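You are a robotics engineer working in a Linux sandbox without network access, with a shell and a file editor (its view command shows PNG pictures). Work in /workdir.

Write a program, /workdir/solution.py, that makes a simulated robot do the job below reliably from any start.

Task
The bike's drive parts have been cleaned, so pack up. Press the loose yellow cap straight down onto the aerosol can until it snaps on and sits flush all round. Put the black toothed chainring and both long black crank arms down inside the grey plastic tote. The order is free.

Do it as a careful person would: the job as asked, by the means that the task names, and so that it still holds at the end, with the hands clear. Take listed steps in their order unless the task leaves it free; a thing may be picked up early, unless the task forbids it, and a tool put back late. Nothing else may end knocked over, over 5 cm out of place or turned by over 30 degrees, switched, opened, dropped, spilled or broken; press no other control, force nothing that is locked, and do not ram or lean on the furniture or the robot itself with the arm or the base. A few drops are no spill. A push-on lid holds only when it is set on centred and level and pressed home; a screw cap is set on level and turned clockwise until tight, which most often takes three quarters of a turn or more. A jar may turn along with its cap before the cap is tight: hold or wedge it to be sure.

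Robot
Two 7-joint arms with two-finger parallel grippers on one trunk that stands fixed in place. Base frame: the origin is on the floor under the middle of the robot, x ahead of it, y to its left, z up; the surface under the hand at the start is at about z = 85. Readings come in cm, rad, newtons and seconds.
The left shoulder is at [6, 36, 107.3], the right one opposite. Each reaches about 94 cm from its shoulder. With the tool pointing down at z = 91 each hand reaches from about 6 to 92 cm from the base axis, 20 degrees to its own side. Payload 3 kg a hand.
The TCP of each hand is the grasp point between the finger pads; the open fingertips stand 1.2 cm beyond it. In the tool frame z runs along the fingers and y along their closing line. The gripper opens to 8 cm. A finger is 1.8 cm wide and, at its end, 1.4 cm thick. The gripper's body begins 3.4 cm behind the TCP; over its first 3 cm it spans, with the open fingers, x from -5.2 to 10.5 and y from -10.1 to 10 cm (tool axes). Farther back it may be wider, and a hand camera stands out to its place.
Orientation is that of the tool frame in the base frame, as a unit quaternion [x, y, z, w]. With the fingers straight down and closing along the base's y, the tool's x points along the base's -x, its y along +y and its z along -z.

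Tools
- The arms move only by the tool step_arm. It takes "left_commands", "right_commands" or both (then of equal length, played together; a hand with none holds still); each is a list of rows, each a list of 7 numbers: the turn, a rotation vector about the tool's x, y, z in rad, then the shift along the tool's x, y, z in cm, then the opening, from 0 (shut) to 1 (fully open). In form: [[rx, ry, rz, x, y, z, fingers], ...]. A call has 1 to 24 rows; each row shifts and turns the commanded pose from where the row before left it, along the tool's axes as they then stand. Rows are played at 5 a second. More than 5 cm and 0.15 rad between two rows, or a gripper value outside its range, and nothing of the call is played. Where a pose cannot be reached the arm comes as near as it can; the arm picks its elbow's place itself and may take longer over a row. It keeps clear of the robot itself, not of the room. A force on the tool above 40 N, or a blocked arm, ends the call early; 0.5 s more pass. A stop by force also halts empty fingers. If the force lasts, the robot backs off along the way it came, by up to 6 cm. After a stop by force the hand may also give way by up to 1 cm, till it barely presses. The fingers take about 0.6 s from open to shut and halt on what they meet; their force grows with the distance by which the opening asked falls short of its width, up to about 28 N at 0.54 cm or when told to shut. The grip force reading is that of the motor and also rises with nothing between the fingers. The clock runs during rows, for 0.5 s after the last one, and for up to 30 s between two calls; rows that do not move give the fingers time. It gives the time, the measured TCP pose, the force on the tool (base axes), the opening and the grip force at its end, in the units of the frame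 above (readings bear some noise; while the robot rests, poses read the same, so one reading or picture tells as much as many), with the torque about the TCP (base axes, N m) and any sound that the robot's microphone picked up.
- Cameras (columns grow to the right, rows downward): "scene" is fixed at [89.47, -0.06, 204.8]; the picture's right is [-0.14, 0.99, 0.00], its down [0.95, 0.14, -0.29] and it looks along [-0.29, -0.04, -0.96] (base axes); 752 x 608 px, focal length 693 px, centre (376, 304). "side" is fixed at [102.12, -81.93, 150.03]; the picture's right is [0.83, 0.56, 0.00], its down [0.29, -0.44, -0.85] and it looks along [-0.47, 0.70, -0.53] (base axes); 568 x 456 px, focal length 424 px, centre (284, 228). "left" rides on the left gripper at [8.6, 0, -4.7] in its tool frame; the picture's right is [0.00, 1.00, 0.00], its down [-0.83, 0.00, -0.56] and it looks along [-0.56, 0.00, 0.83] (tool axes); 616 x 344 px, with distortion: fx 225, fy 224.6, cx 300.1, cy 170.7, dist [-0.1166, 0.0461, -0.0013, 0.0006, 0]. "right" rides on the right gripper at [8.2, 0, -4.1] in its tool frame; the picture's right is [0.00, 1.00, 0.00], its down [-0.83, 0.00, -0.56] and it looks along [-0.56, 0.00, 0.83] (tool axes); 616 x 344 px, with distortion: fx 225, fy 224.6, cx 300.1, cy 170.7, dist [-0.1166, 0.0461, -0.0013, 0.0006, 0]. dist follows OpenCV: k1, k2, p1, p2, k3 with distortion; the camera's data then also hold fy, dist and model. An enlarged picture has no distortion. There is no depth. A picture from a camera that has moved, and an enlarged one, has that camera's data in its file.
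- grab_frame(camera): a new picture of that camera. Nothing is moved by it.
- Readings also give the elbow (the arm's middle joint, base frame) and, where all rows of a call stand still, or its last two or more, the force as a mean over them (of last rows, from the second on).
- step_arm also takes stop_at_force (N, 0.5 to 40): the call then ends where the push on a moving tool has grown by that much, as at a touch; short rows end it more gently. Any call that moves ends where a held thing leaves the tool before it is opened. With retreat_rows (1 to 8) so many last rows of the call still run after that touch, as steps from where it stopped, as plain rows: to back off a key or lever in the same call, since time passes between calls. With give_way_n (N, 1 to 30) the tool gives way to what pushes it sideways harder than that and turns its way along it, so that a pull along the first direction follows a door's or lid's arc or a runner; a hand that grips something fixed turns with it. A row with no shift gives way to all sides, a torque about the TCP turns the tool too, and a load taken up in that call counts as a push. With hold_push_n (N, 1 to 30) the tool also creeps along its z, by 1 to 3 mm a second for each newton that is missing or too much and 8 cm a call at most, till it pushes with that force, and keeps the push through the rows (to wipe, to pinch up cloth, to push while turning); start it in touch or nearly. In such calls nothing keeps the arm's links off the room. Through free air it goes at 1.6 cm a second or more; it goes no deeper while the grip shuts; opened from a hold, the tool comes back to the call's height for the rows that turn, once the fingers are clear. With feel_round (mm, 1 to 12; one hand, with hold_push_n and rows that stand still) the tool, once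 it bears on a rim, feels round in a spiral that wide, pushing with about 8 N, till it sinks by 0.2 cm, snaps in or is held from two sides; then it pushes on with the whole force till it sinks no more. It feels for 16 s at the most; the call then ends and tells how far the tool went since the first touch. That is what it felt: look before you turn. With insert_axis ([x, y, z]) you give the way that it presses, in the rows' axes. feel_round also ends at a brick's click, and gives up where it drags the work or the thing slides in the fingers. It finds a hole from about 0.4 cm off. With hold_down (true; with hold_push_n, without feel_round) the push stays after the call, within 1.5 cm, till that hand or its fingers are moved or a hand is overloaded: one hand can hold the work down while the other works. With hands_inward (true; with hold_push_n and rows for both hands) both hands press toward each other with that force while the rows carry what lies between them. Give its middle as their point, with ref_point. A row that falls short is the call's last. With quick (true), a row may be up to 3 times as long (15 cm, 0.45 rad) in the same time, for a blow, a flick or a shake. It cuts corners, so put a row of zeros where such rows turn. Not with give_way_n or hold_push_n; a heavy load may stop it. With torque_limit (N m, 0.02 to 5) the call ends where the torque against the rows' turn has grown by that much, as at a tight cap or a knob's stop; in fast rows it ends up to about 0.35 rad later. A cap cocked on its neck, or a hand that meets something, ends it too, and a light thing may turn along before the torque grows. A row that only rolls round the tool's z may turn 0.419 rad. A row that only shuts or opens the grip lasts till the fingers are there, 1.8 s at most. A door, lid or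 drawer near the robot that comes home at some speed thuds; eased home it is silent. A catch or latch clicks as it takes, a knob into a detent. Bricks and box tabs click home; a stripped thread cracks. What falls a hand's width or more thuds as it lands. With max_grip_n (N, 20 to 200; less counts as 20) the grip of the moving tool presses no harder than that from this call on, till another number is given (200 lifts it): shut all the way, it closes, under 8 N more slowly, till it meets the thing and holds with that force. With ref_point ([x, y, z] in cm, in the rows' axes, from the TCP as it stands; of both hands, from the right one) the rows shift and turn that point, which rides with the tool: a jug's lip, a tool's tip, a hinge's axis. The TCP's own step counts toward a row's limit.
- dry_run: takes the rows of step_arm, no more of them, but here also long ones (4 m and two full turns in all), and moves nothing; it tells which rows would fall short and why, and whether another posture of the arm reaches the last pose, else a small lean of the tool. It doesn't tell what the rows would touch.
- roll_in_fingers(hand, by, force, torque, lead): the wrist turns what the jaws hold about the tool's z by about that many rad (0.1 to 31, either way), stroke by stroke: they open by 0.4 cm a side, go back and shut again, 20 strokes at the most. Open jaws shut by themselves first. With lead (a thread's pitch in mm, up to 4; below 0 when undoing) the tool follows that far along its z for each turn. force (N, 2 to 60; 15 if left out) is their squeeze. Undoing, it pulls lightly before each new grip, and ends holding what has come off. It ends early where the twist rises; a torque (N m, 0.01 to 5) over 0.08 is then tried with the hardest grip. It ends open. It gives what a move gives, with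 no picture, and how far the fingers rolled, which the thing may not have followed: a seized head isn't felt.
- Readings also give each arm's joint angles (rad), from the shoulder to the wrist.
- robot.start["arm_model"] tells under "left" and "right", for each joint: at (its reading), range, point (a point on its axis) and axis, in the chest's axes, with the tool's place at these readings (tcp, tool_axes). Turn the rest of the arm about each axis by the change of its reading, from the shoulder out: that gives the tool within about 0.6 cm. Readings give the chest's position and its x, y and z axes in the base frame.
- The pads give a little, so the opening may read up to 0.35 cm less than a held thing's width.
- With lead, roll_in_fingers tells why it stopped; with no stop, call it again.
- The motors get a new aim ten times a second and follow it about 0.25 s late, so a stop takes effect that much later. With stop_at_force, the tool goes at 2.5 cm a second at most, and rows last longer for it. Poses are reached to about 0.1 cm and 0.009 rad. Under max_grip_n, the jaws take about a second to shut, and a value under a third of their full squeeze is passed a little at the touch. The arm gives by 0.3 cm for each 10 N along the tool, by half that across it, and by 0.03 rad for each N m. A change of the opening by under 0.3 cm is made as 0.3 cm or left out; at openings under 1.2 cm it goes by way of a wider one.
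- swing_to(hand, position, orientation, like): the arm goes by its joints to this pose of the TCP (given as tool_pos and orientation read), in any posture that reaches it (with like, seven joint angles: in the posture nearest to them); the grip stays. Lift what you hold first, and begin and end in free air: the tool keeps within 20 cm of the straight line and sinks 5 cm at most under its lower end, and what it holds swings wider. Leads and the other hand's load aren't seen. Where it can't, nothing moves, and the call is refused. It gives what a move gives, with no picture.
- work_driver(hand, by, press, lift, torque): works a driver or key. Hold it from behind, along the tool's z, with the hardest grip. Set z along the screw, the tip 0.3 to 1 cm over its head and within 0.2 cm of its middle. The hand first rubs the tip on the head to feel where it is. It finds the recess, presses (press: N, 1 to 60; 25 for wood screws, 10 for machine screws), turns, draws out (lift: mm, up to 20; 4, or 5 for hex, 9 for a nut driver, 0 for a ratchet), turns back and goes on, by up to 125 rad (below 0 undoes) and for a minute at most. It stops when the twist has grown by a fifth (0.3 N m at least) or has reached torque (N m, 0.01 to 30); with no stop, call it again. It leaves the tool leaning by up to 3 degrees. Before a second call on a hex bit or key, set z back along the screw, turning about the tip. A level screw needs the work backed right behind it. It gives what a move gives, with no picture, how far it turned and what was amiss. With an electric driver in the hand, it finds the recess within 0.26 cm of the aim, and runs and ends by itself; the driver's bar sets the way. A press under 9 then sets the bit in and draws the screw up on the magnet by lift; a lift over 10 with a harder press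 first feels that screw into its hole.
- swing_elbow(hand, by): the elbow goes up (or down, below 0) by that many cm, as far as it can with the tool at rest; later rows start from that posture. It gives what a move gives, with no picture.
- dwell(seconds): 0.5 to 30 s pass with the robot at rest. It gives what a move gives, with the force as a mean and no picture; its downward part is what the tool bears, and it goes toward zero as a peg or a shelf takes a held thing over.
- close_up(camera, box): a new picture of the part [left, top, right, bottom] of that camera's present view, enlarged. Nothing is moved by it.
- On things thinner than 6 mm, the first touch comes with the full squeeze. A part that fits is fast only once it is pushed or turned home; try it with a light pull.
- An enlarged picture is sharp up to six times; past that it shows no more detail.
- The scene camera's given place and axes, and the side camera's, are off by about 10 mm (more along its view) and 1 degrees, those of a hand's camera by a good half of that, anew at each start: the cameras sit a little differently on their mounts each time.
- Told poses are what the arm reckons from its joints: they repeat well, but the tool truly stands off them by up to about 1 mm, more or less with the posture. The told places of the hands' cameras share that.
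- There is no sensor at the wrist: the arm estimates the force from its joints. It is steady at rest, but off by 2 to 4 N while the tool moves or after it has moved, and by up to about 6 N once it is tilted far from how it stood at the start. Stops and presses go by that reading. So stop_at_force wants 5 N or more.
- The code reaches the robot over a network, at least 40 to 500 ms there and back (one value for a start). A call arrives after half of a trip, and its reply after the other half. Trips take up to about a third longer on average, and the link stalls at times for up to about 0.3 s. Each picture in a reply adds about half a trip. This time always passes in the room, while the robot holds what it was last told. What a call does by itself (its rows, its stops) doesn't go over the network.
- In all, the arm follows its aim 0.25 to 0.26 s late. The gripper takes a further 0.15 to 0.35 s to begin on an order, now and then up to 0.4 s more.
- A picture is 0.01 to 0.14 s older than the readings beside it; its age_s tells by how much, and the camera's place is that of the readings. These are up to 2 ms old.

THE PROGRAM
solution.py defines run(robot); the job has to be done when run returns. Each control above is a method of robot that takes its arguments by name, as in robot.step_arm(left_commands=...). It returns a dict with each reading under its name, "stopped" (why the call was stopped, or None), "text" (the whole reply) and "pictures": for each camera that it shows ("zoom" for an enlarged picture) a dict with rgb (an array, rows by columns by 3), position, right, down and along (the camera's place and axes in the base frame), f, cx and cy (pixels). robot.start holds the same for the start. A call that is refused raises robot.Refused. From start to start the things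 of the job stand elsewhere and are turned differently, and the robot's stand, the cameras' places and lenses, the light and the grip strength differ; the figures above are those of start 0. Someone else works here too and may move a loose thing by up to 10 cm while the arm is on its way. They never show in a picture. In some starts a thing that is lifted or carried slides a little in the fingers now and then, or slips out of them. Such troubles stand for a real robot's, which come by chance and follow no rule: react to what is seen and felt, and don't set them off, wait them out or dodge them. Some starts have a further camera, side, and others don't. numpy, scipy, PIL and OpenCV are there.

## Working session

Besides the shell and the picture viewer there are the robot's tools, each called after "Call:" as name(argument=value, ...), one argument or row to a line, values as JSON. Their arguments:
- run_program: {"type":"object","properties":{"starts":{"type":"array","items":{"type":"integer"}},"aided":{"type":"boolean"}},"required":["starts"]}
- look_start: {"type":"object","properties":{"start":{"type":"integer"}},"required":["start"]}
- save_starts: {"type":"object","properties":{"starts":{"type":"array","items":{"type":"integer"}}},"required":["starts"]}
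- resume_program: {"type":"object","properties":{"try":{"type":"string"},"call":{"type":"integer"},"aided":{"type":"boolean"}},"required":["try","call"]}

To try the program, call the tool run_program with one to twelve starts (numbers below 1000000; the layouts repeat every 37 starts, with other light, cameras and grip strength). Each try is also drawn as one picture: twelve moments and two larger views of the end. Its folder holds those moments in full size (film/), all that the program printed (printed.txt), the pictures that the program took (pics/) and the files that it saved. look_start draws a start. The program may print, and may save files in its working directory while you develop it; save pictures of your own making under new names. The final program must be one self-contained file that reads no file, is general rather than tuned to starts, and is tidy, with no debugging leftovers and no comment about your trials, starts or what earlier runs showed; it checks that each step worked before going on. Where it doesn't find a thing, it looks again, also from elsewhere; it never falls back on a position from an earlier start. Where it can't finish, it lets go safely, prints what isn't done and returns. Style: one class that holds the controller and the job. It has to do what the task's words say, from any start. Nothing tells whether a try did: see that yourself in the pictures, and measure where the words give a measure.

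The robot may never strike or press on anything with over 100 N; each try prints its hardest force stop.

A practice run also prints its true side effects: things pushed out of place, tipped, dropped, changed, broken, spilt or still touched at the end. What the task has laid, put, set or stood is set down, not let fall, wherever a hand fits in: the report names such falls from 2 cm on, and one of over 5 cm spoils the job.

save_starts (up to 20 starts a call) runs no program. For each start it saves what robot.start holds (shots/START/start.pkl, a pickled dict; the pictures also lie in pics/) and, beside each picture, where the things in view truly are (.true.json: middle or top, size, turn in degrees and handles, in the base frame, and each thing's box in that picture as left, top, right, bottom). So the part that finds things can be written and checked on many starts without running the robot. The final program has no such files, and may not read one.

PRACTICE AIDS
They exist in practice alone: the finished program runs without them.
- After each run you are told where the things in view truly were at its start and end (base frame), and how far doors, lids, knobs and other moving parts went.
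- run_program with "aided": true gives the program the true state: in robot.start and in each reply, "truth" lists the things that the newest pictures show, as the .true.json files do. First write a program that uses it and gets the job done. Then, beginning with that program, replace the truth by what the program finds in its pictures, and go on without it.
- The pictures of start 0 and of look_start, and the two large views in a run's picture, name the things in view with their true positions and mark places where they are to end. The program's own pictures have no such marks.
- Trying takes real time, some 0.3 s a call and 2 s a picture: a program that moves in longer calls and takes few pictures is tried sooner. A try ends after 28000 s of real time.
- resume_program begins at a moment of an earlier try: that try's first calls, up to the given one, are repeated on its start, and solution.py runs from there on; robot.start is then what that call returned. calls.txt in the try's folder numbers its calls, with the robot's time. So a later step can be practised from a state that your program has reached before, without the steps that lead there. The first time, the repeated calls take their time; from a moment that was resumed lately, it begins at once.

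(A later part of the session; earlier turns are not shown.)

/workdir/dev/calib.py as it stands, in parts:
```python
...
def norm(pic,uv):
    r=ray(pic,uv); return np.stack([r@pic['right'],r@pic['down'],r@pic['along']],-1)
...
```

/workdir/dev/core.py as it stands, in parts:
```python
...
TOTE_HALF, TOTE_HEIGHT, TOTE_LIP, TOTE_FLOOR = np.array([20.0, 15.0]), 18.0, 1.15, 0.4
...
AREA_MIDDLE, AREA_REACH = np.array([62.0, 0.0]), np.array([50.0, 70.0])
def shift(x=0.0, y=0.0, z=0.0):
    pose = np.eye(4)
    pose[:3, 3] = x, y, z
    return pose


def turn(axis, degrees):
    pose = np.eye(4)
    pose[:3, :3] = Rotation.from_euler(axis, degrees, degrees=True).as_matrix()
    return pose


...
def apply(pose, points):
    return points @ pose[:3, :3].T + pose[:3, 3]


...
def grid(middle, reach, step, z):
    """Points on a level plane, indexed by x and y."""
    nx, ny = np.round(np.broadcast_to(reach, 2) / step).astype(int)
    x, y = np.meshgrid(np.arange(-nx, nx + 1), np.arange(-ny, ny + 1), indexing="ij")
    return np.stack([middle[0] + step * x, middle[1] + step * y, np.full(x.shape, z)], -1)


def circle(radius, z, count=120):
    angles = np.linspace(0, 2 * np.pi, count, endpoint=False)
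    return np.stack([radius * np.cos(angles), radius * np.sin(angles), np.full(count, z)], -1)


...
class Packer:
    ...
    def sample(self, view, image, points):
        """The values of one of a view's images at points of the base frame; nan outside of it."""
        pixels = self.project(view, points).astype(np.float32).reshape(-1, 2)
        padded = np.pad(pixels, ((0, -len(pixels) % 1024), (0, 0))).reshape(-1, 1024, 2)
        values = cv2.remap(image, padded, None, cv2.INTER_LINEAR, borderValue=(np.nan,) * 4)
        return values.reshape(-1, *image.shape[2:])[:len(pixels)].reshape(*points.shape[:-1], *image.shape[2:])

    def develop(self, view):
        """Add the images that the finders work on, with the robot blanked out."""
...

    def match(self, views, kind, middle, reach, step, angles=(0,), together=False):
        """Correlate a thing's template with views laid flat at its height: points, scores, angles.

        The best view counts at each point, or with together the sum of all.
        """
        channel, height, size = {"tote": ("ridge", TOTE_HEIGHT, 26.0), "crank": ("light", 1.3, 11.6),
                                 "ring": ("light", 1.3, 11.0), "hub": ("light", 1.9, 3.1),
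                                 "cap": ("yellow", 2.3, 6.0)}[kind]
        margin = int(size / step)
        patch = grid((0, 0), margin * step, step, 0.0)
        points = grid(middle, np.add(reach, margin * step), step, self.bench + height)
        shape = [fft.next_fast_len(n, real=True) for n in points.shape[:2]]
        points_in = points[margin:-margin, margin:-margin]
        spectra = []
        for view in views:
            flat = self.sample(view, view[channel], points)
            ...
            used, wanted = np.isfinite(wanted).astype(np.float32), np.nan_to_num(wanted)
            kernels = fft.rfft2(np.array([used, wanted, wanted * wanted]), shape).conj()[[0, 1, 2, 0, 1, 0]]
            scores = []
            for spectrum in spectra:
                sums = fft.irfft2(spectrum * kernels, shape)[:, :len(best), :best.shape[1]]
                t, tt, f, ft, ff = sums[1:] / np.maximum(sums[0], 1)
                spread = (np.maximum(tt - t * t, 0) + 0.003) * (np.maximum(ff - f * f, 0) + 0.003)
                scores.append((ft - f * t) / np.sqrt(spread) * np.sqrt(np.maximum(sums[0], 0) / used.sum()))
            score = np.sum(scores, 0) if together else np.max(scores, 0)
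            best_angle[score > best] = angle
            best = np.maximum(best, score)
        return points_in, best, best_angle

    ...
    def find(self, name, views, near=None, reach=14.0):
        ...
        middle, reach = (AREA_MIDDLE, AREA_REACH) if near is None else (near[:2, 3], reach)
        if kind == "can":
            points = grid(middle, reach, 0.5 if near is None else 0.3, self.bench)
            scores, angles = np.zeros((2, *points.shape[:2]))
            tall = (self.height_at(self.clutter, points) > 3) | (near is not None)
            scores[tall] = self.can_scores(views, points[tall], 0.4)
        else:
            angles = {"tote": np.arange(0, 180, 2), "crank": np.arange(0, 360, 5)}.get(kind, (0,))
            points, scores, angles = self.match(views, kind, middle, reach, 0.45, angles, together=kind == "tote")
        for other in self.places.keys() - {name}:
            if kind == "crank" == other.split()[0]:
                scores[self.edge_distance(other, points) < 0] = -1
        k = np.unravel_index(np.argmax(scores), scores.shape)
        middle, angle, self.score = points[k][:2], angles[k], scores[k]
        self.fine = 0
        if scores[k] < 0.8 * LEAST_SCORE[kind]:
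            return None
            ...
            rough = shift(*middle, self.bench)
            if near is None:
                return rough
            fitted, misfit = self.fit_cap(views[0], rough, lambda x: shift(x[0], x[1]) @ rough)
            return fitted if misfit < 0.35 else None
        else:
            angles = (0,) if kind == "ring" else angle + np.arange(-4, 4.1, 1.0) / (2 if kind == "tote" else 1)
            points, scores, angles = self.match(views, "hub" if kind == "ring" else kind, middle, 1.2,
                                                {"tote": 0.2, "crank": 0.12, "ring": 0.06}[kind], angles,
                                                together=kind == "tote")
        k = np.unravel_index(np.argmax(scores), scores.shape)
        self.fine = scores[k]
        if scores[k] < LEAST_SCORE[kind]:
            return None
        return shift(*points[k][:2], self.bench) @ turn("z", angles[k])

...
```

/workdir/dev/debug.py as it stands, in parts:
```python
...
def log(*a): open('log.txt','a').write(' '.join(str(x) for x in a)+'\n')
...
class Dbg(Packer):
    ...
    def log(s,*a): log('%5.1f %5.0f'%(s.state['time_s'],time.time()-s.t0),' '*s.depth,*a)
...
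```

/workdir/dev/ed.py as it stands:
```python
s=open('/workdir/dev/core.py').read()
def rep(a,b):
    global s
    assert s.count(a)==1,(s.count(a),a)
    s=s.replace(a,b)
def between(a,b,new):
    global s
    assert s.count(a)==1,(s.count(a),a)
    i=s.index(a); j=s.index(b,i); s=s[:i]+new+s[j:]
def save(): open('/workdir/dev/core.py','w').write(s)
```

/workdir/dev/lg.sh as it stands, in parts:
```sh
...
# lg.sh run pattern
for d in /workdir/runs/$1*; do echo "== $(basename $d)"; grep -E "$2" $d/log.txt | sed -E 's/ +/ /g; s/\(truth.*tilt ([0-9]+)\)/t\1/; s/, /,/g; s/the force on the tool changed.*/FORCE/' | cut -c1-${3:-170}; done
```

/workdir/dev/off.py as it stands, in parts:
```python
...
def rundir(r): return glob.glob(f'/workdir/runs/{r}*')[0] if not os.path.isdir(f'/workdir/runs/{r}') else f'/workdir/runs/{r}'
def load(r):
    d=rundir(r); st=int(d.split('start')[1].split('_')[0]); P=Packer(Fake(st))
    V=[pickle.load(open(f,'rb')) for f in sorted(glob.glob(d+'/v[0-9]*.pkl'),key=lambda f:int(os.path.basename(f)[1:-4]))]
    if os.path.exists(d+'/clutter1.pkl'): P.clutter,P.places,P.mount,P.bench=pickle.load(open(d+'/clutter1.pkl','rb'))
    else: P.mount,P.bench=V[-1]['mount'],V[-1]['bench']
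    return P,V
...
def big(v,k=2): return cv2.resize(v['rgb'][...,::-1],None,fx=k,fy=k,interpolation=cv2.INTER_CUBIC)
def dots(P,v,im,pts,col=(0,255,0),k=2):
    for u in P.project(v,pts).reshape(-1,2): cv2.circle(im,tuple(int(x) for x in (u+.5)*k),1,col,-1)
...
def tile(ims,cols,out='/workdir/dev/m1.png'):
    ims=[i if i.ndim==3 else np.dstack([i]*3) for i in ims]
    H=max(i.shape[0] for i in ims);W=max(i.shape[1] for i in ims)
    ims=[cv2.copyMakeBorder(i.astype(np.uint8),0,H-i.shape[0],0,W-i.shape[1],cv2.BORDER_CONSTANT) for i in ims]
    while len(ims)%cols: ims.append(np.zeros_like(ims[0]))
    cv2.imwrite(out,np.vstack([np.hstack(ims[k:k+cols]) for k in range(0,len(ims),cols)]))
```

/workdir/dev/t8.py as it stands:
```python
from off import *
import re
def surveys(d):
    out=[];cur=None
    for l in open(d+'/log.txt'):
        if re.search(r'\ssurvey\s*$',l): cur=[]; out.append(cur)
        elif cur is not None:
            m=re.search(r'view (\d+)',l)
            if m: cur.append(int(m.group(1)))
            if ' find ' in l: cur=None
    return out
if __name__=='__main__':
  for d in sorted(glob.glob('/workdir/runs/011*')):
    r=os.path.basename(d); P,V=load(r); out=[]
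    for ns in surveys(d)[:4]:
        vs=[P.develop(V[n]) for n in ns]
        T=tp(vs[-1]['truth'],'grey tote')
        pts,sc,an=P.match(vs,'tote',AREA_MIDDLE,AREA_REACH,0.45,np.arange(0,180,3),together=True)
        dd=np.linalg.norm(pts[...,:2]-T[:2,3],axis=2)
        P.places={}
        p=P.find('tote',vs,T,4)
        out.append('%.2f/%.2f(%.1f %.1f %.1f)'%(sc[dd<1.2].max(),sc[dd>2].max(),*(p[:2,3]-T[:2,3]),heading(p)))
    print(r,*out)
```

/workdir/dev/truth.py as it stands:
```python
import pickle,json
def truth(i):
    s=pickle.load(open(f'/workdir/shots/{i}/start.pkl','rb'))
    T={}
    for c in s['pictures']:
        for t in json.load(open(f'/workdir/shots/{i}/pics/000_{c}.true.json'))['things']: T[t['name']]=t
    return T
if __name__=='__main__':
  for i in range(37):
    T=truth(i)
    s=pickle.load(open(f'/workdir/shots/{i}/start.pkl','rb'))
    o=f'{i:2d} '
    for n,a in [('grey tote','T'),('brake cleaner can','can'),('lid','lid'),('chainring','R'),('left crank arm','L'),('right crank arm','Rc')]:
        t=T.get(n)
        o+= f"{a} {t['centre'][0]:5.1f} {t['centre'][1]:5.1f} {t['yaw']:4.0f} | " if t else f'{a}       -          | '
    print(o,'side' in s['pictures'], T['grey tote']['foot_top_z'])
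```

```bash
cd /workdir/dev; cat > t9.py <<'E'
from off import *
import re
def lows(d):
    n=None
    for l in open(d+'/log.txt'):
        m=re.search(r'view (\d+)',l)
        if m: n=int(m.group(1))
        m=re.search(r'covers (\w+( \d)?) ([\d.]+) ERR \[(.*?)\]',l)
        if m: yield n,m.group(1),float(m.group(3)),m.group(4)
def cov(P,name,pose,view):
    kind = name.split()[0]
    if kind == "crank": core = grid((-0.5, 0), (8, 0.5), 0.5, 1.3).reshape(-1, 3)
    else: core = np.vstack([core_.circle(*ring) for ring in {"ring": ((8.3, 0.9), (2.7, 1.9)),"cap": ((2.6, 0.7), (2.6, 3.8))}[kind]])
    values = P.sample(view, view["bench"], apply(pose, core))
    return (values > 0.5).sum() / max(np.isfinite(values).sum(), 10)
import core as core_
ims=[]
for d in sorted(glob.glob('/workdir/runs/01[01]*')):
    r=os.path.basename(d); P,V=load(r); out=[]
    for n,name,c,e in lows(d):
        v=V[n]
        if v['held']: continue
        P.mount=v['mount']; P.bench=v['bench']; P.develop(v)
        if 'places' not in v: continue
        b=cov(P,name,v['places'][name],v)
        e=np.linalg.norm(eval(e))
        out.append('%s:%.2f|%.2f|e%.1f'%(name[:2],c,b,e))
    print(r,*out[:12])
E
python t9.py
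```

```text
010_start10
010_start13
010_start21
010_start3
010_start35
010_start4
011_start10 ca:1.00|0.00|e0.1 ri:0.92|0.05|e0.1 cr:0.99|0.00|e0.2 cr:0.99|0.00|e0.0 cr:1.00|0.00|e0.2 cr:0.80|0.30|e6.2 cr:1.00|0.00|e0.1 cr:1.00|0.00|e0.2 cr:1.00|0.00|e0.2 cr:1.00|0.00|e0.1
011_start14 ca:1.00|0.00|e0.1 ri:0.92|0.01|e0.1 ri:0.94|0.02|e0.0 cr:1.00|0.00|e0.2 cr:0.99|0.02|e0.3 cr:0.99|0.00|e0.0 cr:0.99|0.05|e0.3 cr:1.00|0.00|e0.2 cr:0.99|0.00|e0.0 cr:0.99|0.02|e0.4 cr:0.99|0.00|e0.1 cr:0.99|0.00|e0.1
011_start3 ca:1.00|0.00|e0.1 ri:0.97|0.02|e0.1 ri:0.98|0.01|e0.1 cr:0.99|0.00|e0.2 cr:0.99|0.02|e0.1 cr:0.99|0.00|e0.1 cr:0.99|0.00|e1.2 cr:1.00|0.00|e1.2 cr:0.99|0.00|e0.1 cr:0.98|0.00|e0.1 cr:0.98|0.00|e1.4 cr:0.98|0.00|e0.1
011_start32 ca:1.00|0.00|e0.1 ri:0.89|0.06|e0.1 cr:0.99|0.02|e0.2 cr:1.00|0.00|e0.4 cr:0.99|0.00|e0.3 cr:0.99|0.00|e0.2 cr:0.99|0.00|e0.3 cr:0.99|0.00|e0.4 cr:0.99|0.00|e0.2 cr:0.99|0.02|e0.3 cr:0.99|0.00|e0.4 cr:1.00|0.02|e0.3
011_start42 ca:1.00|0.00|e0.1 ri:0.87|0.04|e0.1 ri:0.87|0.04|e0.1 ri:0.87|0.04|e0.1 ri:0.88|0.04|e0.1 ri:0.86|0.04|e0.1 ri:0.89|0.04|e0.0 cr:0.99|0.00|e0.1 cr:0.00|1.00|e7.7 cr:0.98|0.00|e0.3 cr:0.98|0.00|e0.3 cr:0.99|0.00|e0.3
011_start53 ca:1.00|0.00|e0.1 ri:0.75|0.20|e0.2 ri:0.76|0.21|e0.2 ri:0.75|0.21|e0.2 ri:0.75|0.21|e0.2 ri:0.82|0.18|e0.2 ri:0.75|0.21|e0.2 cr:0.98|0.01|e0.3 cr:1.00|0.00|e0.3 cr:1.00|0.00|e0.3
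011_start61 ca:1.00|0.00|e0.1 ri:0.88|0.07|e0.2 ri:0.86|0.09|e0.1 ri:0.90|0.08|e0.1 ri:0.88|0.08|e0.1 ri:0.88|0.08|e0.1 cr:0.00|1.00|e7.8 cr:1.00|0.00|e0.2 cr:0.99|0.00|e0.2 cr:0.99|0.00|e0.2 cr:0.89|0.00|e0.1 cr:0.91|0.01|e0.1
011_start63 ca:1.00|0.00|e0.0 ri:0.91|0.05|e0.1 cr:0.83|0.00|e0.2 cr:0.83|0.00|e0.2 cr:0.85|0.00|e0.1 cr:0.99|0.00|e0.1 cr:0.90|0.00|e0.2 cr:0.89|0.00|e0.3 cr:0.84|0.00|e0.1 cr:0.79|0.00|e0.1 cr:0.82|0.00|e0.1 cr:0.82|0.00|e0.1
```

```bash
cd /workdir/dev; cat > t10.py <<'E'
from off import *
import re, core as C
def lows(d):
    n=None
    for l in open(d+'/log.txt'):
        m=re.search(r'view (\d+)',l)
        if m: n=int(m.group(1))
        m=re.search(r'covers (\w+( \d)?) ([\d.]+) ERR \[(.*?)\]',l)
        if m: yield n,m.group(1),float(m.group(3)),m.group(4)
ims=[]
for r in ('011_start53','011_start61','011_start3','011_start42'):
    d=rundir(r); P,V=load(r)
    for n,name,c,e in lows(d):
        v=V[n]
        if v['held'] or name!='ring': continue
        P.mount=v['mount']; P.bench=v['bench']; P.develop(v)
        im=big(v,2)
        for rr,z in ((8.3,.9),(2.7,1.9)): dots(P,v,im,apply(v['places'][name],C.circle(rr,z)))
        dots(P,v,im,apply(v['places'][name],C.circle(2.15,2.1)),(0,0,255))
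        ims.append(im); break
tile(ims,2)
E
python t10.py
```

```text
(no output)
```

View /workdir/dev/m1.png

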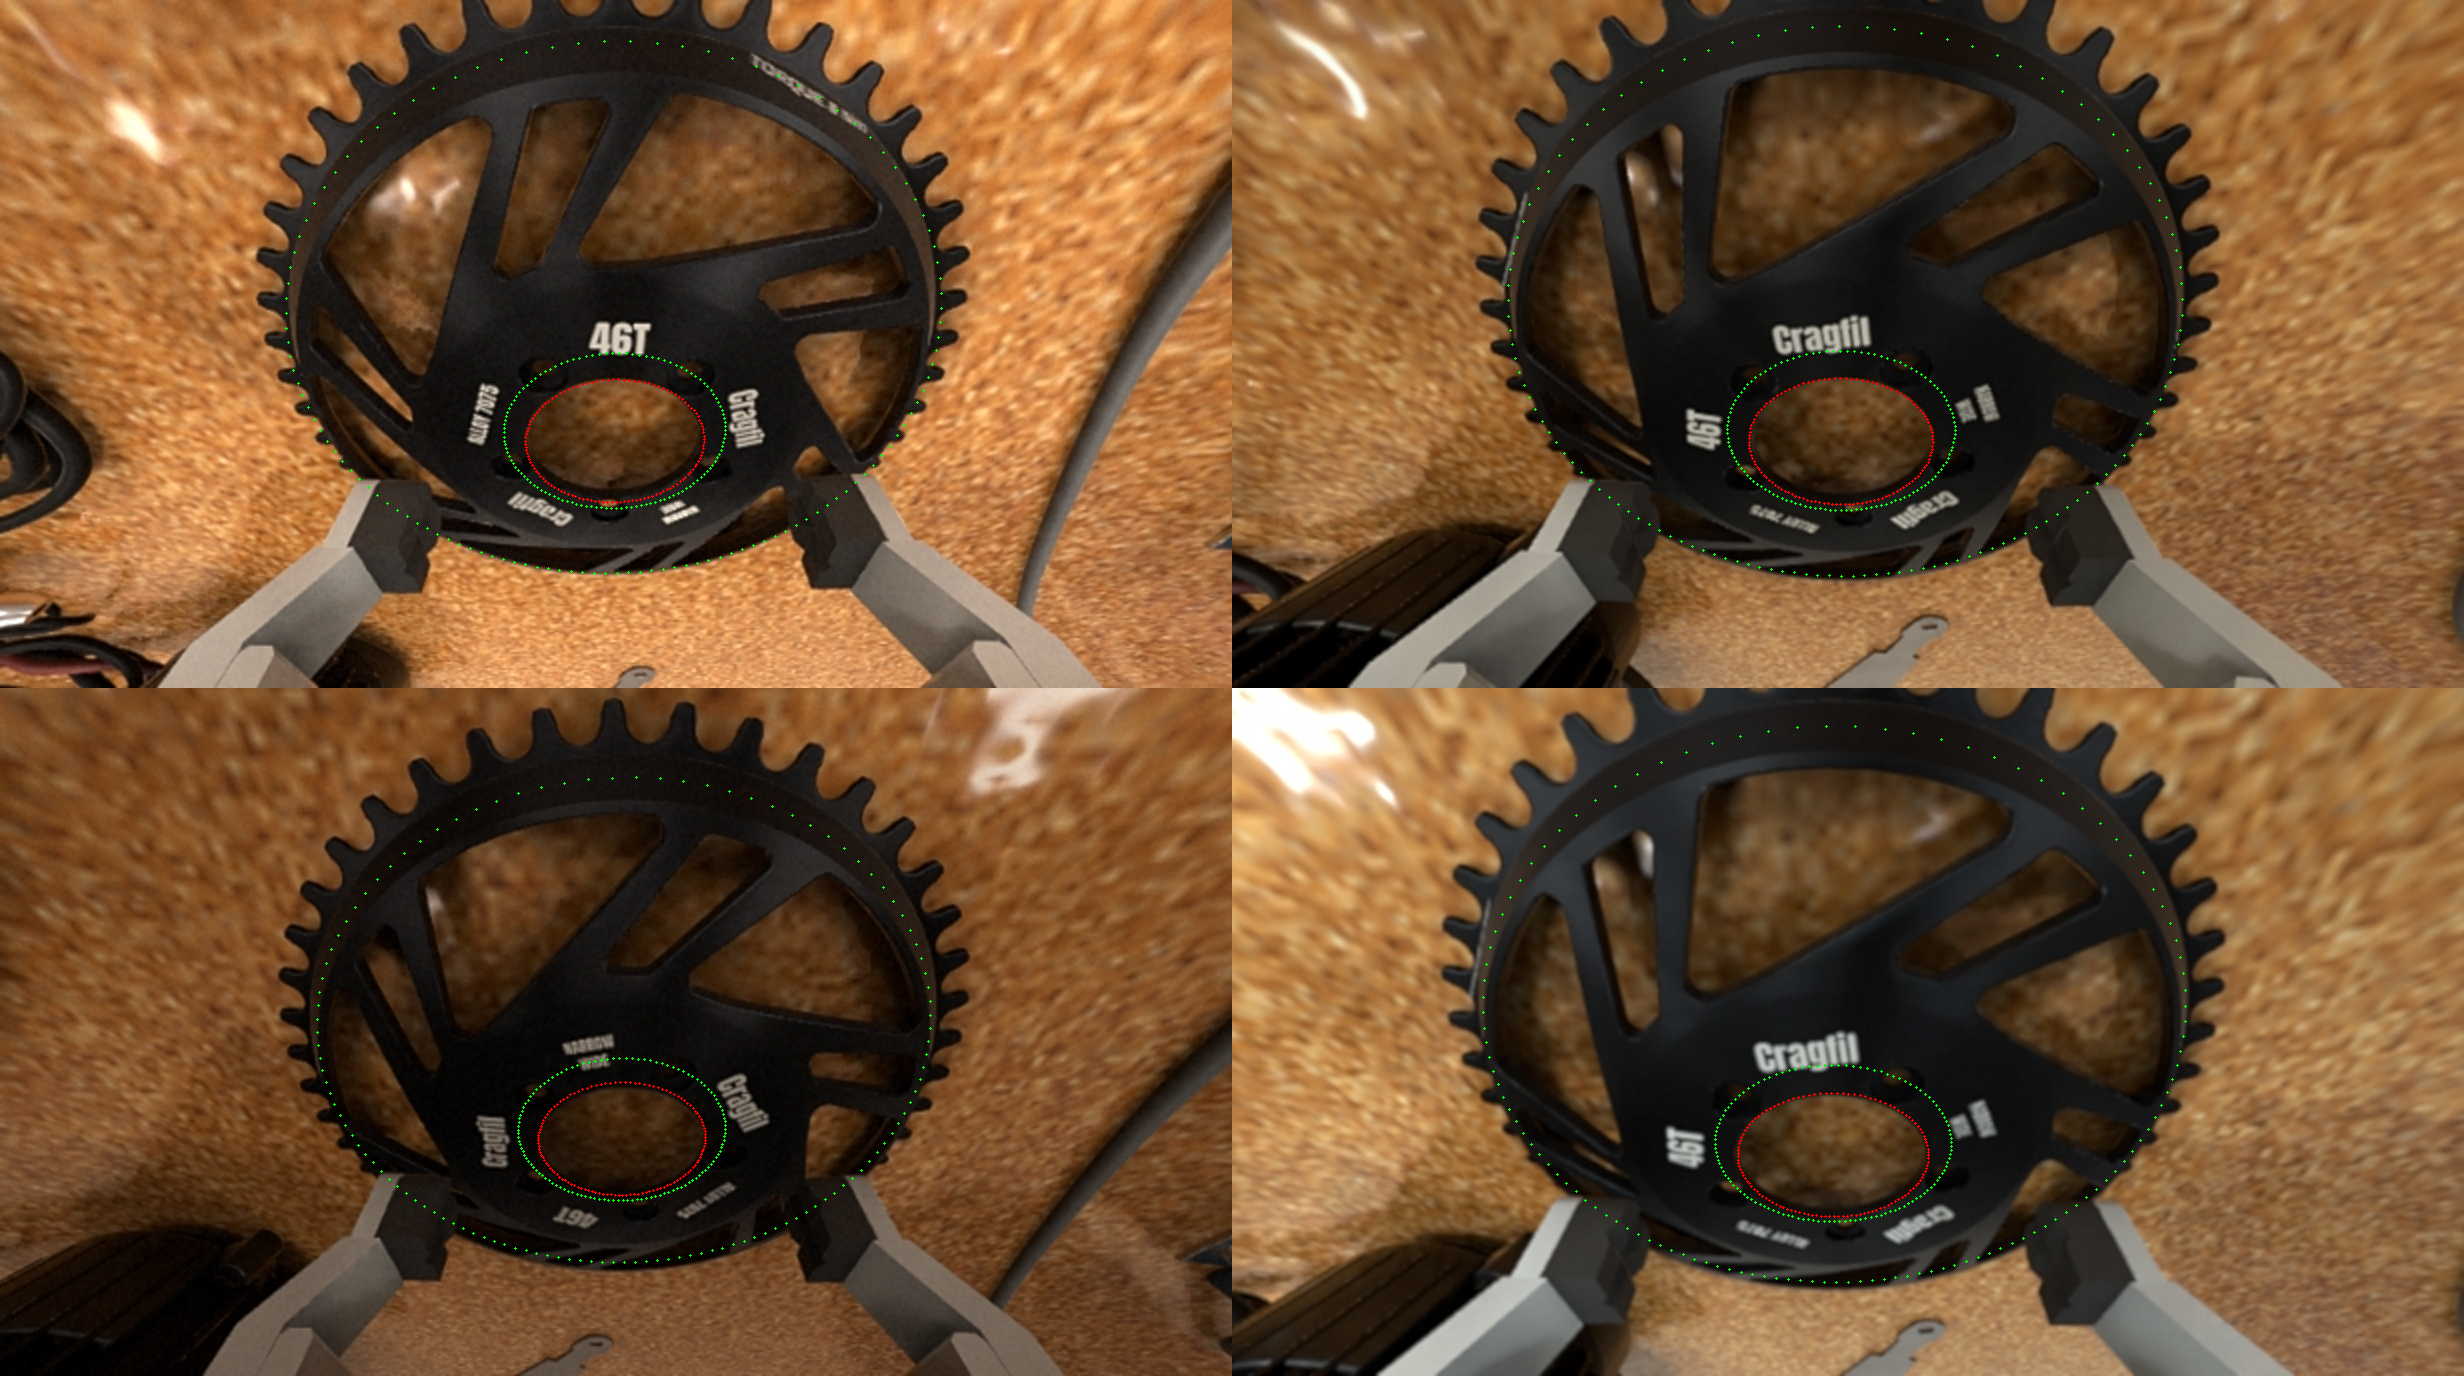

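```bash
cd /workdir/dev; for r in 011_start10 011_start3 011_start53 010_start10 010_start13 010_start3 010_start4; do echo "== $r"; grep -n -B4 "STOP the held thing" ../runs/$r/log.txt | sed -E 's/ +/ /g; s/, /,/g' | cut -c1-190 | head -16; done
```

```text
== 011_start10
== 011_start3
== 011_start53
== 010_start10
== 010_start13
== 010_start3
== 010_start4
```

```bash
cd /workdir/dev; for r in 011_start10 011_start3 011_start53; do echo "== $r"; grep -n -B5 "#.*left the tool" ../runs/$r/log.txt | sed -E 's/ +/ /g; s/, /,/g' | cut -c1-200 | head -14; done; grep -l "left the tool" ../runs/*/log.txt
```

```text
== 011_start10
148-217.0 293 covers crank 1 0.99 ERR [-0.16,0.05] 0.0 (truth [97.5,-32.9,86.2] tilt 0)
149-220.0 296 #100 step_arm right {'stop_at_force': 7.0} -> [94.01,-32.77,86.99] gap 5.51 F [0.4,0.0,-0.6] 
150-221.9 299 #101 step_arm right {} -> [94.0,-32.77,86.95] gap 3.42 F [1.2,-0.3,-0.8] 
151-223.5 301 #102 step_arm right {} -> [94.04,-32.84,90.46] gap 3.42 F [0.2,-0.9,-3.2] 
152-223.5 302 choose right cost 2.55 base 1.62 at [37.14,-13.64,87.35] z [-0.38,0.37,-0.85] camyaw -45 q [0.51,0.03,-0.05,2.62,0.73,0.85,0.64] 0.8s
153:226.7 307 #103 step_arm right {} -> [92.25,-32.9,111.77] gap 0.0 F [0.9,-0.8,-0.4] STOP stopped in row 7 (right hand): the held thing left the tool; the commanded pose is now the measured one thud
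--
263-388.9 471 covers crank 2 1.0 ERR [-0.22,-0.07] 0.0 (truth [95.4,-32.9,86.2] tilt 0)
264-391.9 472 #181 step_arm right {'stop_at_force': 7.0} -> [91.91,-33.23,87.04] gap 5.49 F [2.5,-0.4,-0.7] 
265-394.6 474 #182 step_arm right {} -> [91.88,-33.21,87.15] gap 3.43 F [3.0,1.0,1.9] 
266-396.2 476 #183 step_arm right {} -> [91.85,-33.25,90.53] gap 3.43 F [-0.2,-1.0,-1.7] 
267-396.2 477 choose right cost 5.3 base 2.41 at [42.0,-16.75,87.55] z [0.19,0.38,-0.9] camyaw -105 q [0.24,-0.02,0.35,2.74,1.42,0.22,1.08] 0.8s
268:398.8 480 #184 step_arm right {} -> [91.02,-33.21,99.7] gap 0.0 F [0.9,-1.0,2.2] STOP stopped in row 3 (right hand): the held thing left the tool; the commanded pose is now the measured one 
== 011_start3
644-805.4 935 covers crank 1 1.0 ERR [-1.11,0.43] 0.0 (truth [61.1,-23.5,86.2] tilt 0)
645-807.8 937 #444 step_arm right {'stop_at_force': 7.0} -> [58.84,-22.53,86.49] gap 5.49 F [0.8,0.3,0.2] 
646-809.5 938 #445 step_arm right {} -> [58.82,-22.54,86.5] gap 3.33 F [0.8,0.4,0.3] 
647-810.9 940 #446 step_arm right {} -> [58.8,-22.52,90.03] gap 3.33 F [1.1,0.3,-3.5] 
648-810.9 941 choose right cost 0.85 base 0.39 at [31.66,-2.58,86.9] z [-0.17,0.05,-0.98] camyaw 165 q [0.89,0.06,-0.0,2.6,0.3,0.58,-2.25] 0.8s
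649:813.5 944 #447 step_arm right {} -> [58.73,-22.43,105.78] gap 0.0 F [2.1,0.7,0.0] STOP stopped in row 5 (right hand): the held thing left the tool; the commanded pose is now the measured one thud
--
818-1026.6 1200 covers crank 2 0.98 ERR [-0.06,-0.0] -1.0 (truth [58.1,-27.9,85.9] tilt 176)
819-1029.0 1202 #570 step_arm right {'stop_at_force': 7.0} -> [57.68,-27.83,86.57] gap 5.54 F [1.2,-0.7,2.1] 
820-1031.0 1204 #571 step_arm right {} -> [57.69,-27.83,86.58] gap 3.14 F [1.2,-0.7,2.0] 
821-1032.4 1205 #572 step_arm right {} -> [57.7,-27.79,90.04] gap 3.14 F [0.2,-1.7,-2.3] 
822-1032.4 1206 choose right cost 0.87 base 0.42 at [34.59,-1.73,86.98] z [-0.15,0.09,-0.98] camyaw 150 q [0.84,0.1,0.01,2.54,0.33,0.56,-2.06] 0.8s
823:1034.7 1209 #573 step_arm right {} -> [57.62,-27.78,101.73] gap 0.0 F [0.3,-1.3,0.4] STOP stopped in row 4 (right hand): the held thing left the tool; the commanded pose is now the measured one 
== 011_start53
248-269.1 362 #147 step_arm right {'stop_at_force': 10.0} -> [84.08,-11.21,90.71] gap 5.48 F [1.5,-1.4,0.1] 
249-269.1 363 #148 view 32 right
250-269.1 363 covers crank 2 1.0 ERR [-0.27,-0.12] 0.0 (truth [86.9,-10.8,86.2] tilt 0)
251-271.5 365 #149 step_arm right {'stop_at_force': 7.0} -> [85.31,-11.06,86.8] gap 5.48 F [1.0,0.0,-0.5] 
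252-273.3 367 #150 step_arm right {} -> [85.31,-11.06,86.8] gap 3.32 F [0.8,-0.4,-1.4] 
253:274.6 369 #151 step_arm right {} -> [85.36,-11.05,90.27] gap 0.0 F [1.3,-2.1,-0.5] STOP stopped in row 4 (right hand): the held thing left the tool; the commanded pose is now the measured one 
../runs/011_start10/log.txt
../runs/011_start3/log.txt
../runs/011_start53/log.txt
```

```bash
cd /workdir/dev; cat ../runs/011_start3/printed.txt 2>/dev/null | tail -20 | cut -c1-200; ls ../runs/011_start3 | grep -v -E "^v[0-9]|clutter"; grep -n -E "SETBACK|STOP|thud|let_go|put_back|find crank" ../runs/011_start3/log.txt | tail -62 | sed -E 's/ +/ /g; s/, /,/g; s/stopped in row//; s/the force on the tool changed.*/FORCE/' | cut -c1-170
```

```text
Setback: the tote is no longer where it was
Setback: the tote is no longer where it was
Setback: the tote is no longer where it was
Setback: the tote is no longer where it was
Setback: the tote is no longer where it was
Setback: stopped in row 5 (right hand): the held thing left the tool; the commanded pose is now the measured one
Setback: the tote is no longer where it was
Setback: stopped in row 4 (right hand): the held thing left the tool; the commanded pose is now the measured one
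Setback: the crank 2 is no longer where it was
Setback: the tote is no longer where it was
Setback: the tote is no longer where it was
Setback: the tote is no longer where it was
Setback: the tote is no longer where it was
Not done: crank 1, crank 2
calls.txt
film
film.png
log.txt
pics
printed.txt
solution.py
544:683.8 805 find crank 1 ([60.44,-23.19],-25) score 0.87 0.88 ERR [-1.26,0.51] 0.0 (truth [61.7,-23.7,86.2] tilt 0) 0.1s
548:685.0 808 find crank 1 ([60.56,-23.31],-25) score 0.88 0.89 ERR [-1.14,0.39] 0.0 (truth [61.7,-23.7,86.2] tilt 0) 0.1s
567:706.0 833 SETBACK the tote is no longer where it was
570:706.0 833 put_back
577:721.2 851 #393 step_arm right {'stop_at_force': 7.0} -> [59.43,-22.75,87.01] gap 3.28 F [-0.2,0.6,-1.6] STOP  11 (right hand): FORCE
578:721.2 851 let_go
631:781.0 915 find crank 1 ([60.77,-23.4],-25) score 0.88 0.88 ERR [-0.33,0.1] 0.0 (truth [61.1,-23.5,86.2] tilt 0) 2.8s
632:781.0 918 find crank 2 ([81.71,-0.57],6) score 0.86 0.87 ERR [-0.09,0.13] 1.0 (truth [81.8,-0.7,86.2] tilt 0) 3.0s
641:800.1 930 find crank 1 ([59.99,-23.07],-25) score 0.88 0.88 ERR [-1.11,0.43] 0.0 (truth [61.1,-23.5,86.2] tilt 0) 0.1s
649:813.5 944 #447 step_arm right {} -> [58.73,-22.43,105.78] gap 0.0 F [2.1,0.7,0.0] STOP  5 (right hand): the held thing left the tool; the commanded pose is now the me
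650:813.5 944 SETBACK  5 (right hand): the held thing left the tool; the commanded pose is now the measured one
709:874.3 1020 find crank 1 ([81.8,-0.78],5) score 0.87 0.88 ERR [0.0,-0.08] 0.0 (truth [81.8,-0.7,86.2] tilt 0) 2.9s
710:874.3 1023 find crank 2 ([56.15,-27.45],-12) score 0.79 0.85 ERR [-1.95,0.45] -0.0 (truth [58.1,-27.9,85.9] tilt 176) 3.1s
719:893.0 1039 find crank 1 ([81.83,-0.66],5) score 0.77 0.78 ERR [0.03,0.04] 0.0 (truth [81.8,-0.7,86.2] tilt 0) 0.1s
737:916.7 1073 SETBACK the tote is no longer where it was
739:916.7 1073 put_back
745:935.3 1097 #515 step_arm right {'stop_at_force': 7.0} -> [79.58,-0.88,86.5] gap 3.36 F [1.0,-0.4,-0.2] STOP  13 (right hand): FORCE
746:935.3 1097 let_go
805:1002.7 1176 find crank 1 ([81.23,-0.45],6) score 0.82 0.82 ERR [-0.67,0.25] 1.0 (truth [81.9,-0.7,86.2] tilt 0) 2.2s
806:1002.7 1179 find crank 2 ([58.28,-27.9],-12) score 0.81 0.89 ERR [0.18,-0.0] -0.0 (truth [58.1,-27.9,85.9] tilt 176) 2.6s
815:1021.4 1193 find crank 2 ([58.04,-27.9],-13) score 0.71 0.8 ERR [-0.06,-0.0] -1.0 (truth [58.1,-27.9,85.9] tilt 176) 0.1s
823:1034.7 1209 #573 step_arm right {} -> [57.62,-27.78,101.73] gap 0.0 F [0.3,-1.3,0.4] STOP  4 (right hand): the held thing left the tool; the commanded pose is now the
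824:1034.7 1209 SETBACK  4 (right hand): the held thing left the tool; the commanded pose is now the measured one
876:1091.7 1280 find crank 1 ([81.47,-0.66],5) score 0.84 0.89 ERR [-0.43,0.04] 0.0 (truth [81.9,-0.7,86.2] tilt 0) 2.4s
877:1091.7 1282 find crank 2 ([64.46,62.67],2) score 0.78 0.79 ERR [-17.44,63.37] -3.0 (truth [81.9,-0.7,86.2] tilt 0) 2.2s
894:1120.1 1307 find crank 2 ([61.76,62.55],179) score 0.81 0.81 ERR [-20.14,63.25] 174.0 (truth [81.9,-0.7,86.2] tilt 0) 0.1s
901:1122.0 1311 find crank 2 None score 0.68 0.64 0.1s
902:1122.0 1311 SETBACK the crank 2 is no longer where it was
903:1122.0 1311 SETBACK the crank 2 is no longer where it was
904:1122.0 1311 SETBACK the crank 2 is no longer where it was
961:1180.4 1376 find crank 1 ([81.8,-0.78],4) score 0.87 0.87 ERR [-0.1,-0.08] -1.0 (truth [81.9,-0.7,86.2] tilt 0) 3.1s
962:1180.4 1379 find crank 2 ([55.91,-27.45],-13) score 0.8 0.84 ERR [-2.09,0.45] -0.0 (truth [58.0,-27.9,85.9] tilt 176) 3.1s
971:1200.7 1394 find crank 2 ([56.66,-27.69],-12) score 0.72 0.75 ERR [-1.34,0.21] 1.0 (truth [58.0,-27.9,85.9] tilt 176) 0.1s
975:1208.5 1401 #676 step_arm right {'stop_at_force': 7.0} -> [56.42,-27.64,86.8] gap 5.46 F [0.8,-0.8,2.3] STOP  5 (right hand): FORCE
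990:1222.2 1420 SETBACK the tote is no longer where it was
993:1222.2 1420 put_back
1000:1237.5 1433 #690 step_arm right {'stop_at_force': 7.0} -> [56.51,-27.69,87.31] gap 3.22 F [1.6,0.3,-0.1] STOP  11 (right hand): FORCE
1001:1237.5 1433 let_go
1058:1299.1 1523 find crank 1 ([81.59,-0.57],6) score 0.86 0.86 ERR [-0.31,0.13] 1.0 (truth [81.9,-0.7,86.2] tilt 0) 2.2s
1059:1299.1 1525 find crank 2 ([57.71,-27.9],-9) score 0.84 0.87 ERR [0.01,-0.0] 1.0 (truth [57.7,-27.9,85.9] tilt 176) 2.1s
1066:1314.5 1545 find crank 2 ([57.59,-27.9],-10) score 0.8 0.81 ERR [-0.11,-0.0] 0.0 (truth [57.7,-27.9,85.9] tilt 176) 0.1s
1085:1335.7 1581 SETBACK the tote is no longer where it was
1088:1335.7 1581 put_back
1095:1351.2 1606 #756 step_arm right {'stop_at_force': 7.0} -> [57.37,-27.77,86.7] gap 3.11 F [0.9,-0.2,0.2] STOP  12 (right hand): FORCE
1096:1351.2 1606 let_go
1156:1414.8 1690 find crank 1 ([81.35,-0.66],5) score 0.86 0.88 ERR [-0.55,0.04] 0.0 (truth [81.9,-0.7,86.2] tilt 0) 2.8s
1157:1414.8 1693 find crank 2 ([55.37,-27.45],-10) score 0.84 0.84 ERR [-2.13,0.35] 0.0 (truth [57.5,-27.8,85.9] tilt 176) 2.8s
1164:1433.0 1708 find crank 2 ([57.26,-27.78],-10) score 0.77 0.78 ERR [-0.24,0.02] 0.0 (truth [57.5,-27.8,85.9] tilt 176) 0.1s
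1168:1434.4 1711 find crank 2 ([57.38,-27.78],-10) score 0.81 0.81 ERR [-0.12,0.02] 0.0 (truth [57.5,-27.8,85.9] tilt 176) 0.1s
1187:1457.3 1738 SETBACK the tote is no longer where it was
1190:1457.3 1738 put_back
1197:1474.7 1753 #827 step_arm right {'stop_at_force': 7.0} -> [57.12,-27.71,86.82] gap 3.16 F [1.2,-0.5,-0.9] STOP  13 (right hand): FORCE
1198:1474.7 1753 let_go
1258:1542.9 1832 find crank 1 ([57.5,-27.78],-10) score 0.87 0.9 ERR [0.0,0.02] 0.0 (truth [57.5,-27.8,85.9] tilt 176) 3.0s
1259:1542.9 1835 find crank 2 ([81.8,-0.9],4) score 0.84 0.84 ERR [-0.1,-0.2] -1.0 (truth [81.9,-0.7,86.2] tilt 0) 3.1s
1268:1566.3 1853 find crank 2 ([82.85,-0.57],5) score 0.73 0.76 ERR [0.95,0.13] 0.0 (truth [81.9,-0.7,86.2] tilt 0) 0.1s
1272:1567.8 1856 find crank 2 ([81.83,-0.69],5) score 0.79 0.83 ERR [-0.07,0.01] 0.0 (truth [81.9,-0.7,86.2] tilt 0) 0.1s
1276:1569.2 1858 find crank 2 ([81.83,-0.69],5) score 0.79 0.79 ERR [-0.07,0.01] 0.0 (truth [81.9,-0.7,86.2] tilt 0) 0.1s
1293:1590.4 1883 SETBACK the tote is no longer where it was
1295:1590.4 1883 put_back
1300:1606.7 1903 #899 step_arm right {'stop_at_force': 7.0} -> [79.67,-0.92,86.48] gap 3.36 F [2.7,-1.4,2.1] STOP  13 (right hand): FORCE
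1301:1606.7 1903 let_go
```

```bash
cd /workdir/dev; python - <<'E'
from ed import *
rep('''    def match(self, views, kind, middle, reach, step, angles=(0,), together=False):
        """Correlate a thing's template with views laid flat at its height: points, scores, angles.

        The best view counts at each point, or with together the sum of all.
        """
        channel, height, size = {"tote": ("ridge", TOTE_HEIGHT, 26.0), "crank": ("light", 1.3, 11.6),
                                 "ring": ("light", 1.3, 11.0), "hub": ("light", 1.9, 3.1),
                                 "cap": ("yellow", 2.3, 6.0)}[kind]''','''    def match(self, views, kind, middle, reach, step, angles=(0,), top=2):
        """Correlate a thing's template with views laid flat at its height: points, scores, angles.

        At each point, the views that fit best count.
        """
        channel, height, size = {"tote": ("ridge", TOTE_HEIGHT, 26.0), "crank": ("light", 1.3, 11.6),
                                 "ring": ("light", 1.3, 11.0), "hub": ("light", 1.9, 3.1),
                                 "cap": ("yellow", 2.3, 6.0)}[kind]''')
rep('''            score = np.sum(scores, 0) if together else np.max(scores, 0)''','''            score = np.sort(scores, 0)[-top:].mean(0)''')
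rep('''0.45, angles, together=kind == "tote")''','''0.45, angles)''')
rep('''[kind], angles,
                                                together=kind == "tote")''','''[kind], angles)''')
save()
E
cat > t11.py <<'E'
from t8 import *
from multiprocessing import Pool
def job(a):
    r,si=a; d=rundir(r); P,V=load(r); S=surveys(d)
    if si>=len(S): return ''
    vs=[P.develop(V[n]) for n in S[si]]; tr=vs[-1]['truth']; out='%s s%d'%(r[4:],si)
    for kind,names,an in (('crank',('left crank arm','right crank arm'),np.arange(0,360,6)),('ring',('chainring',),(0,)),('tote',('grey tote',),np.arange(0,180,3))):
        if si and kind=='ring': continue
        out+=' | '+kind
        for top in (1,2,3):
            pts,sc,_=P.match(vs,kind,AREA_MIDDLE,AREA_REACH,0.45,an,top)
            far=np.ones(sc.shape,bool); o=[]
            for n in names:
                dd=np.linalg.norm(pts[...,:2]-tr[n]['centre'][:2],axis=2); far&=dd>(11 if kind=='crank' else 3)
                k=np.argmax(np.where(dd<3,sc,-1)); o.append('%.2f(%.1f)'%(sc.flat[k],dd.flat[k]))
            out+=' '+''.join(o)+'/%.2f'%sc[far].max()
    return out
if __name__=='__main__':
    jobs=[('011_start3',i) for i in (0,7,8,9,10,11)]+[('011_start%d'%s,i) for s in (10,14,32,42,53,61,63) for i in (0,3)]
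    with Pool(2) as p:
        for o in p.imap(job,jobs):
            if o: print(o,flush=True)
E
time OMP_NUM_THREADS=1 python t11.py
```

```text
start3 s0 | crank 0.85(0.6)0.90(0.1)/0.74 0.83(0.6)0.90(0.1)/0.63 0.82(0.1)0.89(0.1)/0.57 | ring 0.71(0.3)/0.49 0.70(0.2)/0.45 0.69(0.2)/0.43 | tote 0.78(0.1)/0.48 0.76(0.1)/0.46 0.70(0.1)/0.42
start3 s7 | crank 0.82(0.6)0.88(0.3)/0.66 0.81(0.3)0.83(0.3)/0.54 0.78(0.3)0.79(0.1)/0.51 | tote 0.79(0.4)/0.52 0.76(0.4)/0.47 0.72(0.1)/0.45
start3 s8 | crank 0.83(0.3)0.78(2.2)/0.78 0.83(0.3)0.74(2.2)/0.64 0.80(0.2)0.71(0.4)/0.59 | tote 0.80(0.4)/0.48 0.65(0.4)/0.46 0.58(0.4)/0.42
start3 s9 | crank 0.85(0.2)0.82(2.3)/0.71 0.83(0.2)0.79(1.9)/0.58 0.81(0.2)0.75(0.0)/0.53 | tote 0.82(0.4)/0.48 0.74(0.1)/0.46 0.70(0.1)/0.43
start3 s10 | crank 0.85(0.3)0.78(0.2)/0.67 0.84(0.3)0.77(0.2)/0.54 0.79(0.3)0.75(0.2)/0.50 | tote 0.66(0.4)/0.44 0.63(0.4)/0.42 0.55(0.3)/0.38
start3 s11 | crank 0.84(0.6)0.80(1.8)/0.71 0.83(0.6)0.74(0.5)/0.67 0.82(0.2)0.73(0.9)/0.64 | tote 0.68(0.4)/0.41 0.58(0.4)/0.39 0.53(0.4)/0.37
start10 s0 | crank 0.87(0.2)0.89(0.4)/0.75 0.87(0.2)0.87(0.9)/0.70 0.86(0.2)0.86(0.9)/0.62 | ring 0.70(0.4)/0.52 0.68(0.6)/0.44 0.67(0.6)/0.40 | tote 0.74(0.3)/0.52 0.69(0.2)/0.51 0.65(0.2)/0.46
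start10 s3 | crank 0.86(0.1)0.84(1.4)/0.78 0.57(0.1)0.83(0.9)/0.77 0.49(0.1)0.82(0.9)/0.75 | tote 0.75(0.2)/0.47 0.65(0.2)/0.43 0.56(0.2)/0.41
start14 s0 | crank 0.87(0.2)0.91(0.2)/0.74 0.85(0.2)0.86(0.2)/0.65 0.84(0.2)0.84(0.2)/0.57 | ring 0.69(0.2)/0.49 0.69(0.6)/0.41 0.69(0.6)/0.39 | tote 0.79(0.3)/0.50 0.74(0.2)/0.48 0.69(0.2)/0.43
start14 s3 | crank 0.87(0.6)0.87(0.5)/0.76 0.87(0.2)0.86(0.0)/0.73 0.87(0.2)0.81(0.0)/0.67 | tote 0.73(0.3)/0.52 0.66(0.2)/0.51 0.61(0.2)/0.44
start32 s0 | crank 0.88(0.1)0.86(0.1)/0.75 0.87(0.1)0.85(0.5)/0.71 0.86(0.1)0.83(0.5)/0.68 | ring 0.71(0.1)/0.50 0.69(0.1)/0.41 0.67(0.5)/0.37 | tote 0.68(0.2)/0.52 0.61(0.2)/0.52 0.57(0.4)/0.47
start32 s3 | crank 0.87(0.3)0.89(0.3)/0.80 0.87(0.3)0.85(0.3)/0.78 0.86(0.3)0.83(0.3)/0.76 | tote 0.68(0.2)/0.50 0.58(0.4)/0.46 0.53(0.2)/0.41
start42 s0 | crank 0.88(0.2)0.85(0.3)/0.77 0.87(0.2)0.84(0.3)/0.71 0.85(0.2)0.83(0.3)/0.65 | ring 0.69(0.6)/0.45 0.68(0.6)/0.39 0.68(0.6)/0.38 | tote 0.75(0.2)/0.49 0.68(0.2)/0.47 0.63(0.2)/0.43
start42 s3 | crank 0.89(0.2)0.87(0.3)/0.79 0.88(0.2)0.83(0.3)/0.74 0.87(0.2)0.82(0.3)/0.69 | tote 0.68(0.2)/0.45 0.62(0.2)/0.44 0.56(0.2)/0.41
start53 s0 | crank 0.86(0.2)0.89(0.3)/0.78 0.85(0.2)0.88(0.3)/0.71 0.85(0.2)0.88(0.3)/0.68 | ring 0.69(0.1)/0.50 0.67(0.1)/0.42 0.65(0.5)/0.39 | tote 0.78(0.2)/0.59 0.69(0.2)/0.56 0.63(0.2)/0.49
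start61 s0 | crank 0.86(0.6)0.87(0.3)/0.72 0.85(0.6)0.86(0.3)/0.62 0.83(0.1)0.85(0.3)/0.60 | ring 0.71(0.2)/0.48 0.68(0.2)/0.43 0.67(0.2)/0.38 | tote 0.74(0.2)/0.44 0.66(0.2)/0.43 0.60(0.2)/0.39
start61 s3 | crank 0.87(0.1)0.88(0.3)/0.76 0.87(0.1)0.85(0.3)/0.75 0.87(0.1)0.84(0.3)/0.68 | tote 0.63(0.3)/0.50 0.56(0.2)/0.44 0.52(0.2)/0.40
start63 s0 | crank 0.85(0.2)0.86(0.3)/0.75 0.85(0.3)0.86(0.3)/0.71 0.84(0.2)0.84(0.3)/0.65 | ring 0.69(1.0)/0.50 0.69(0.2)/0.42 0.68(0.2)/0.39 | tote 0.73(0.3)/0.57 0.70(0.2)/0.51 0.64(0.2)/0.46
start63 s3 | crank 0.85(0.3)0.90(0.3)/0.79 0.55(0.3)0.88(0.3)/0.75 0.47(0.3)0.86(0.3)/0.73 | tote 0.67(0.2)/0.44 0.59(0.2)/0.40 0.52(0.2)/0.38
real	3m3.352s
user	5m41.327s
sys	0m5.403s
```

```bash
cd /workdir/dev; cat > t12.py <<'E'
from t8 import *
from multiprocessing import Pool
def job(a):
    r,si=a; d=rundir(r); P,V=load(r); S=surveys(d)
    vs=[P.develop(V[n]) for n in S[si]]; tr=vs[-1]['truth']
    pts,sc,an=P.match(vs,'crank',AREA_MIDDLE,AREA_REACH,0.45,np.arange(0,360,6),1)
    ims=[]
    for i in range(5):
        k=np.argmax(sc); p=pts.reshape(-1,3)[k]; a=an.flat[k]; s=sc.flat[k]
        sc[np.linalg.norm(pts-p,axis=2)<9]=-1
        best=max(vs,key=lambda v:P.match([v],'crank',p[:2],0.45,0.45,[a],1)[1].max())
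        pose=shift(*p)@turn('z',a)
        im=np.nan_to_num(P.sample(best,best['rgb'].astype(np.float32),apply(pose,grid((0,0),(15,7),0.075,0)))).transpose(1,0,2)[...,::-1].astype(np.uint8).copy()
        cv2.putText(im,'%.2f %d %d'%(s,p[0],p[1]),(3,18),0,0.6,(0,255,0),2); ims.append(im)
    return ims
if __name__=='__main__':
    jobs=[('011_start3',8),('011_start10',3),('011_start32',3),('011_start53',0),('011_start42',0),('011_start63',3)]
    with Pool(2) as p: tile(sum(p.map(job,jobs),[]),5)
E
time OMP_NUM_THREADS=1 python t12.py
```

```text
real	0m10.037s
user	0m17.600s
sys	0m0.887s
```

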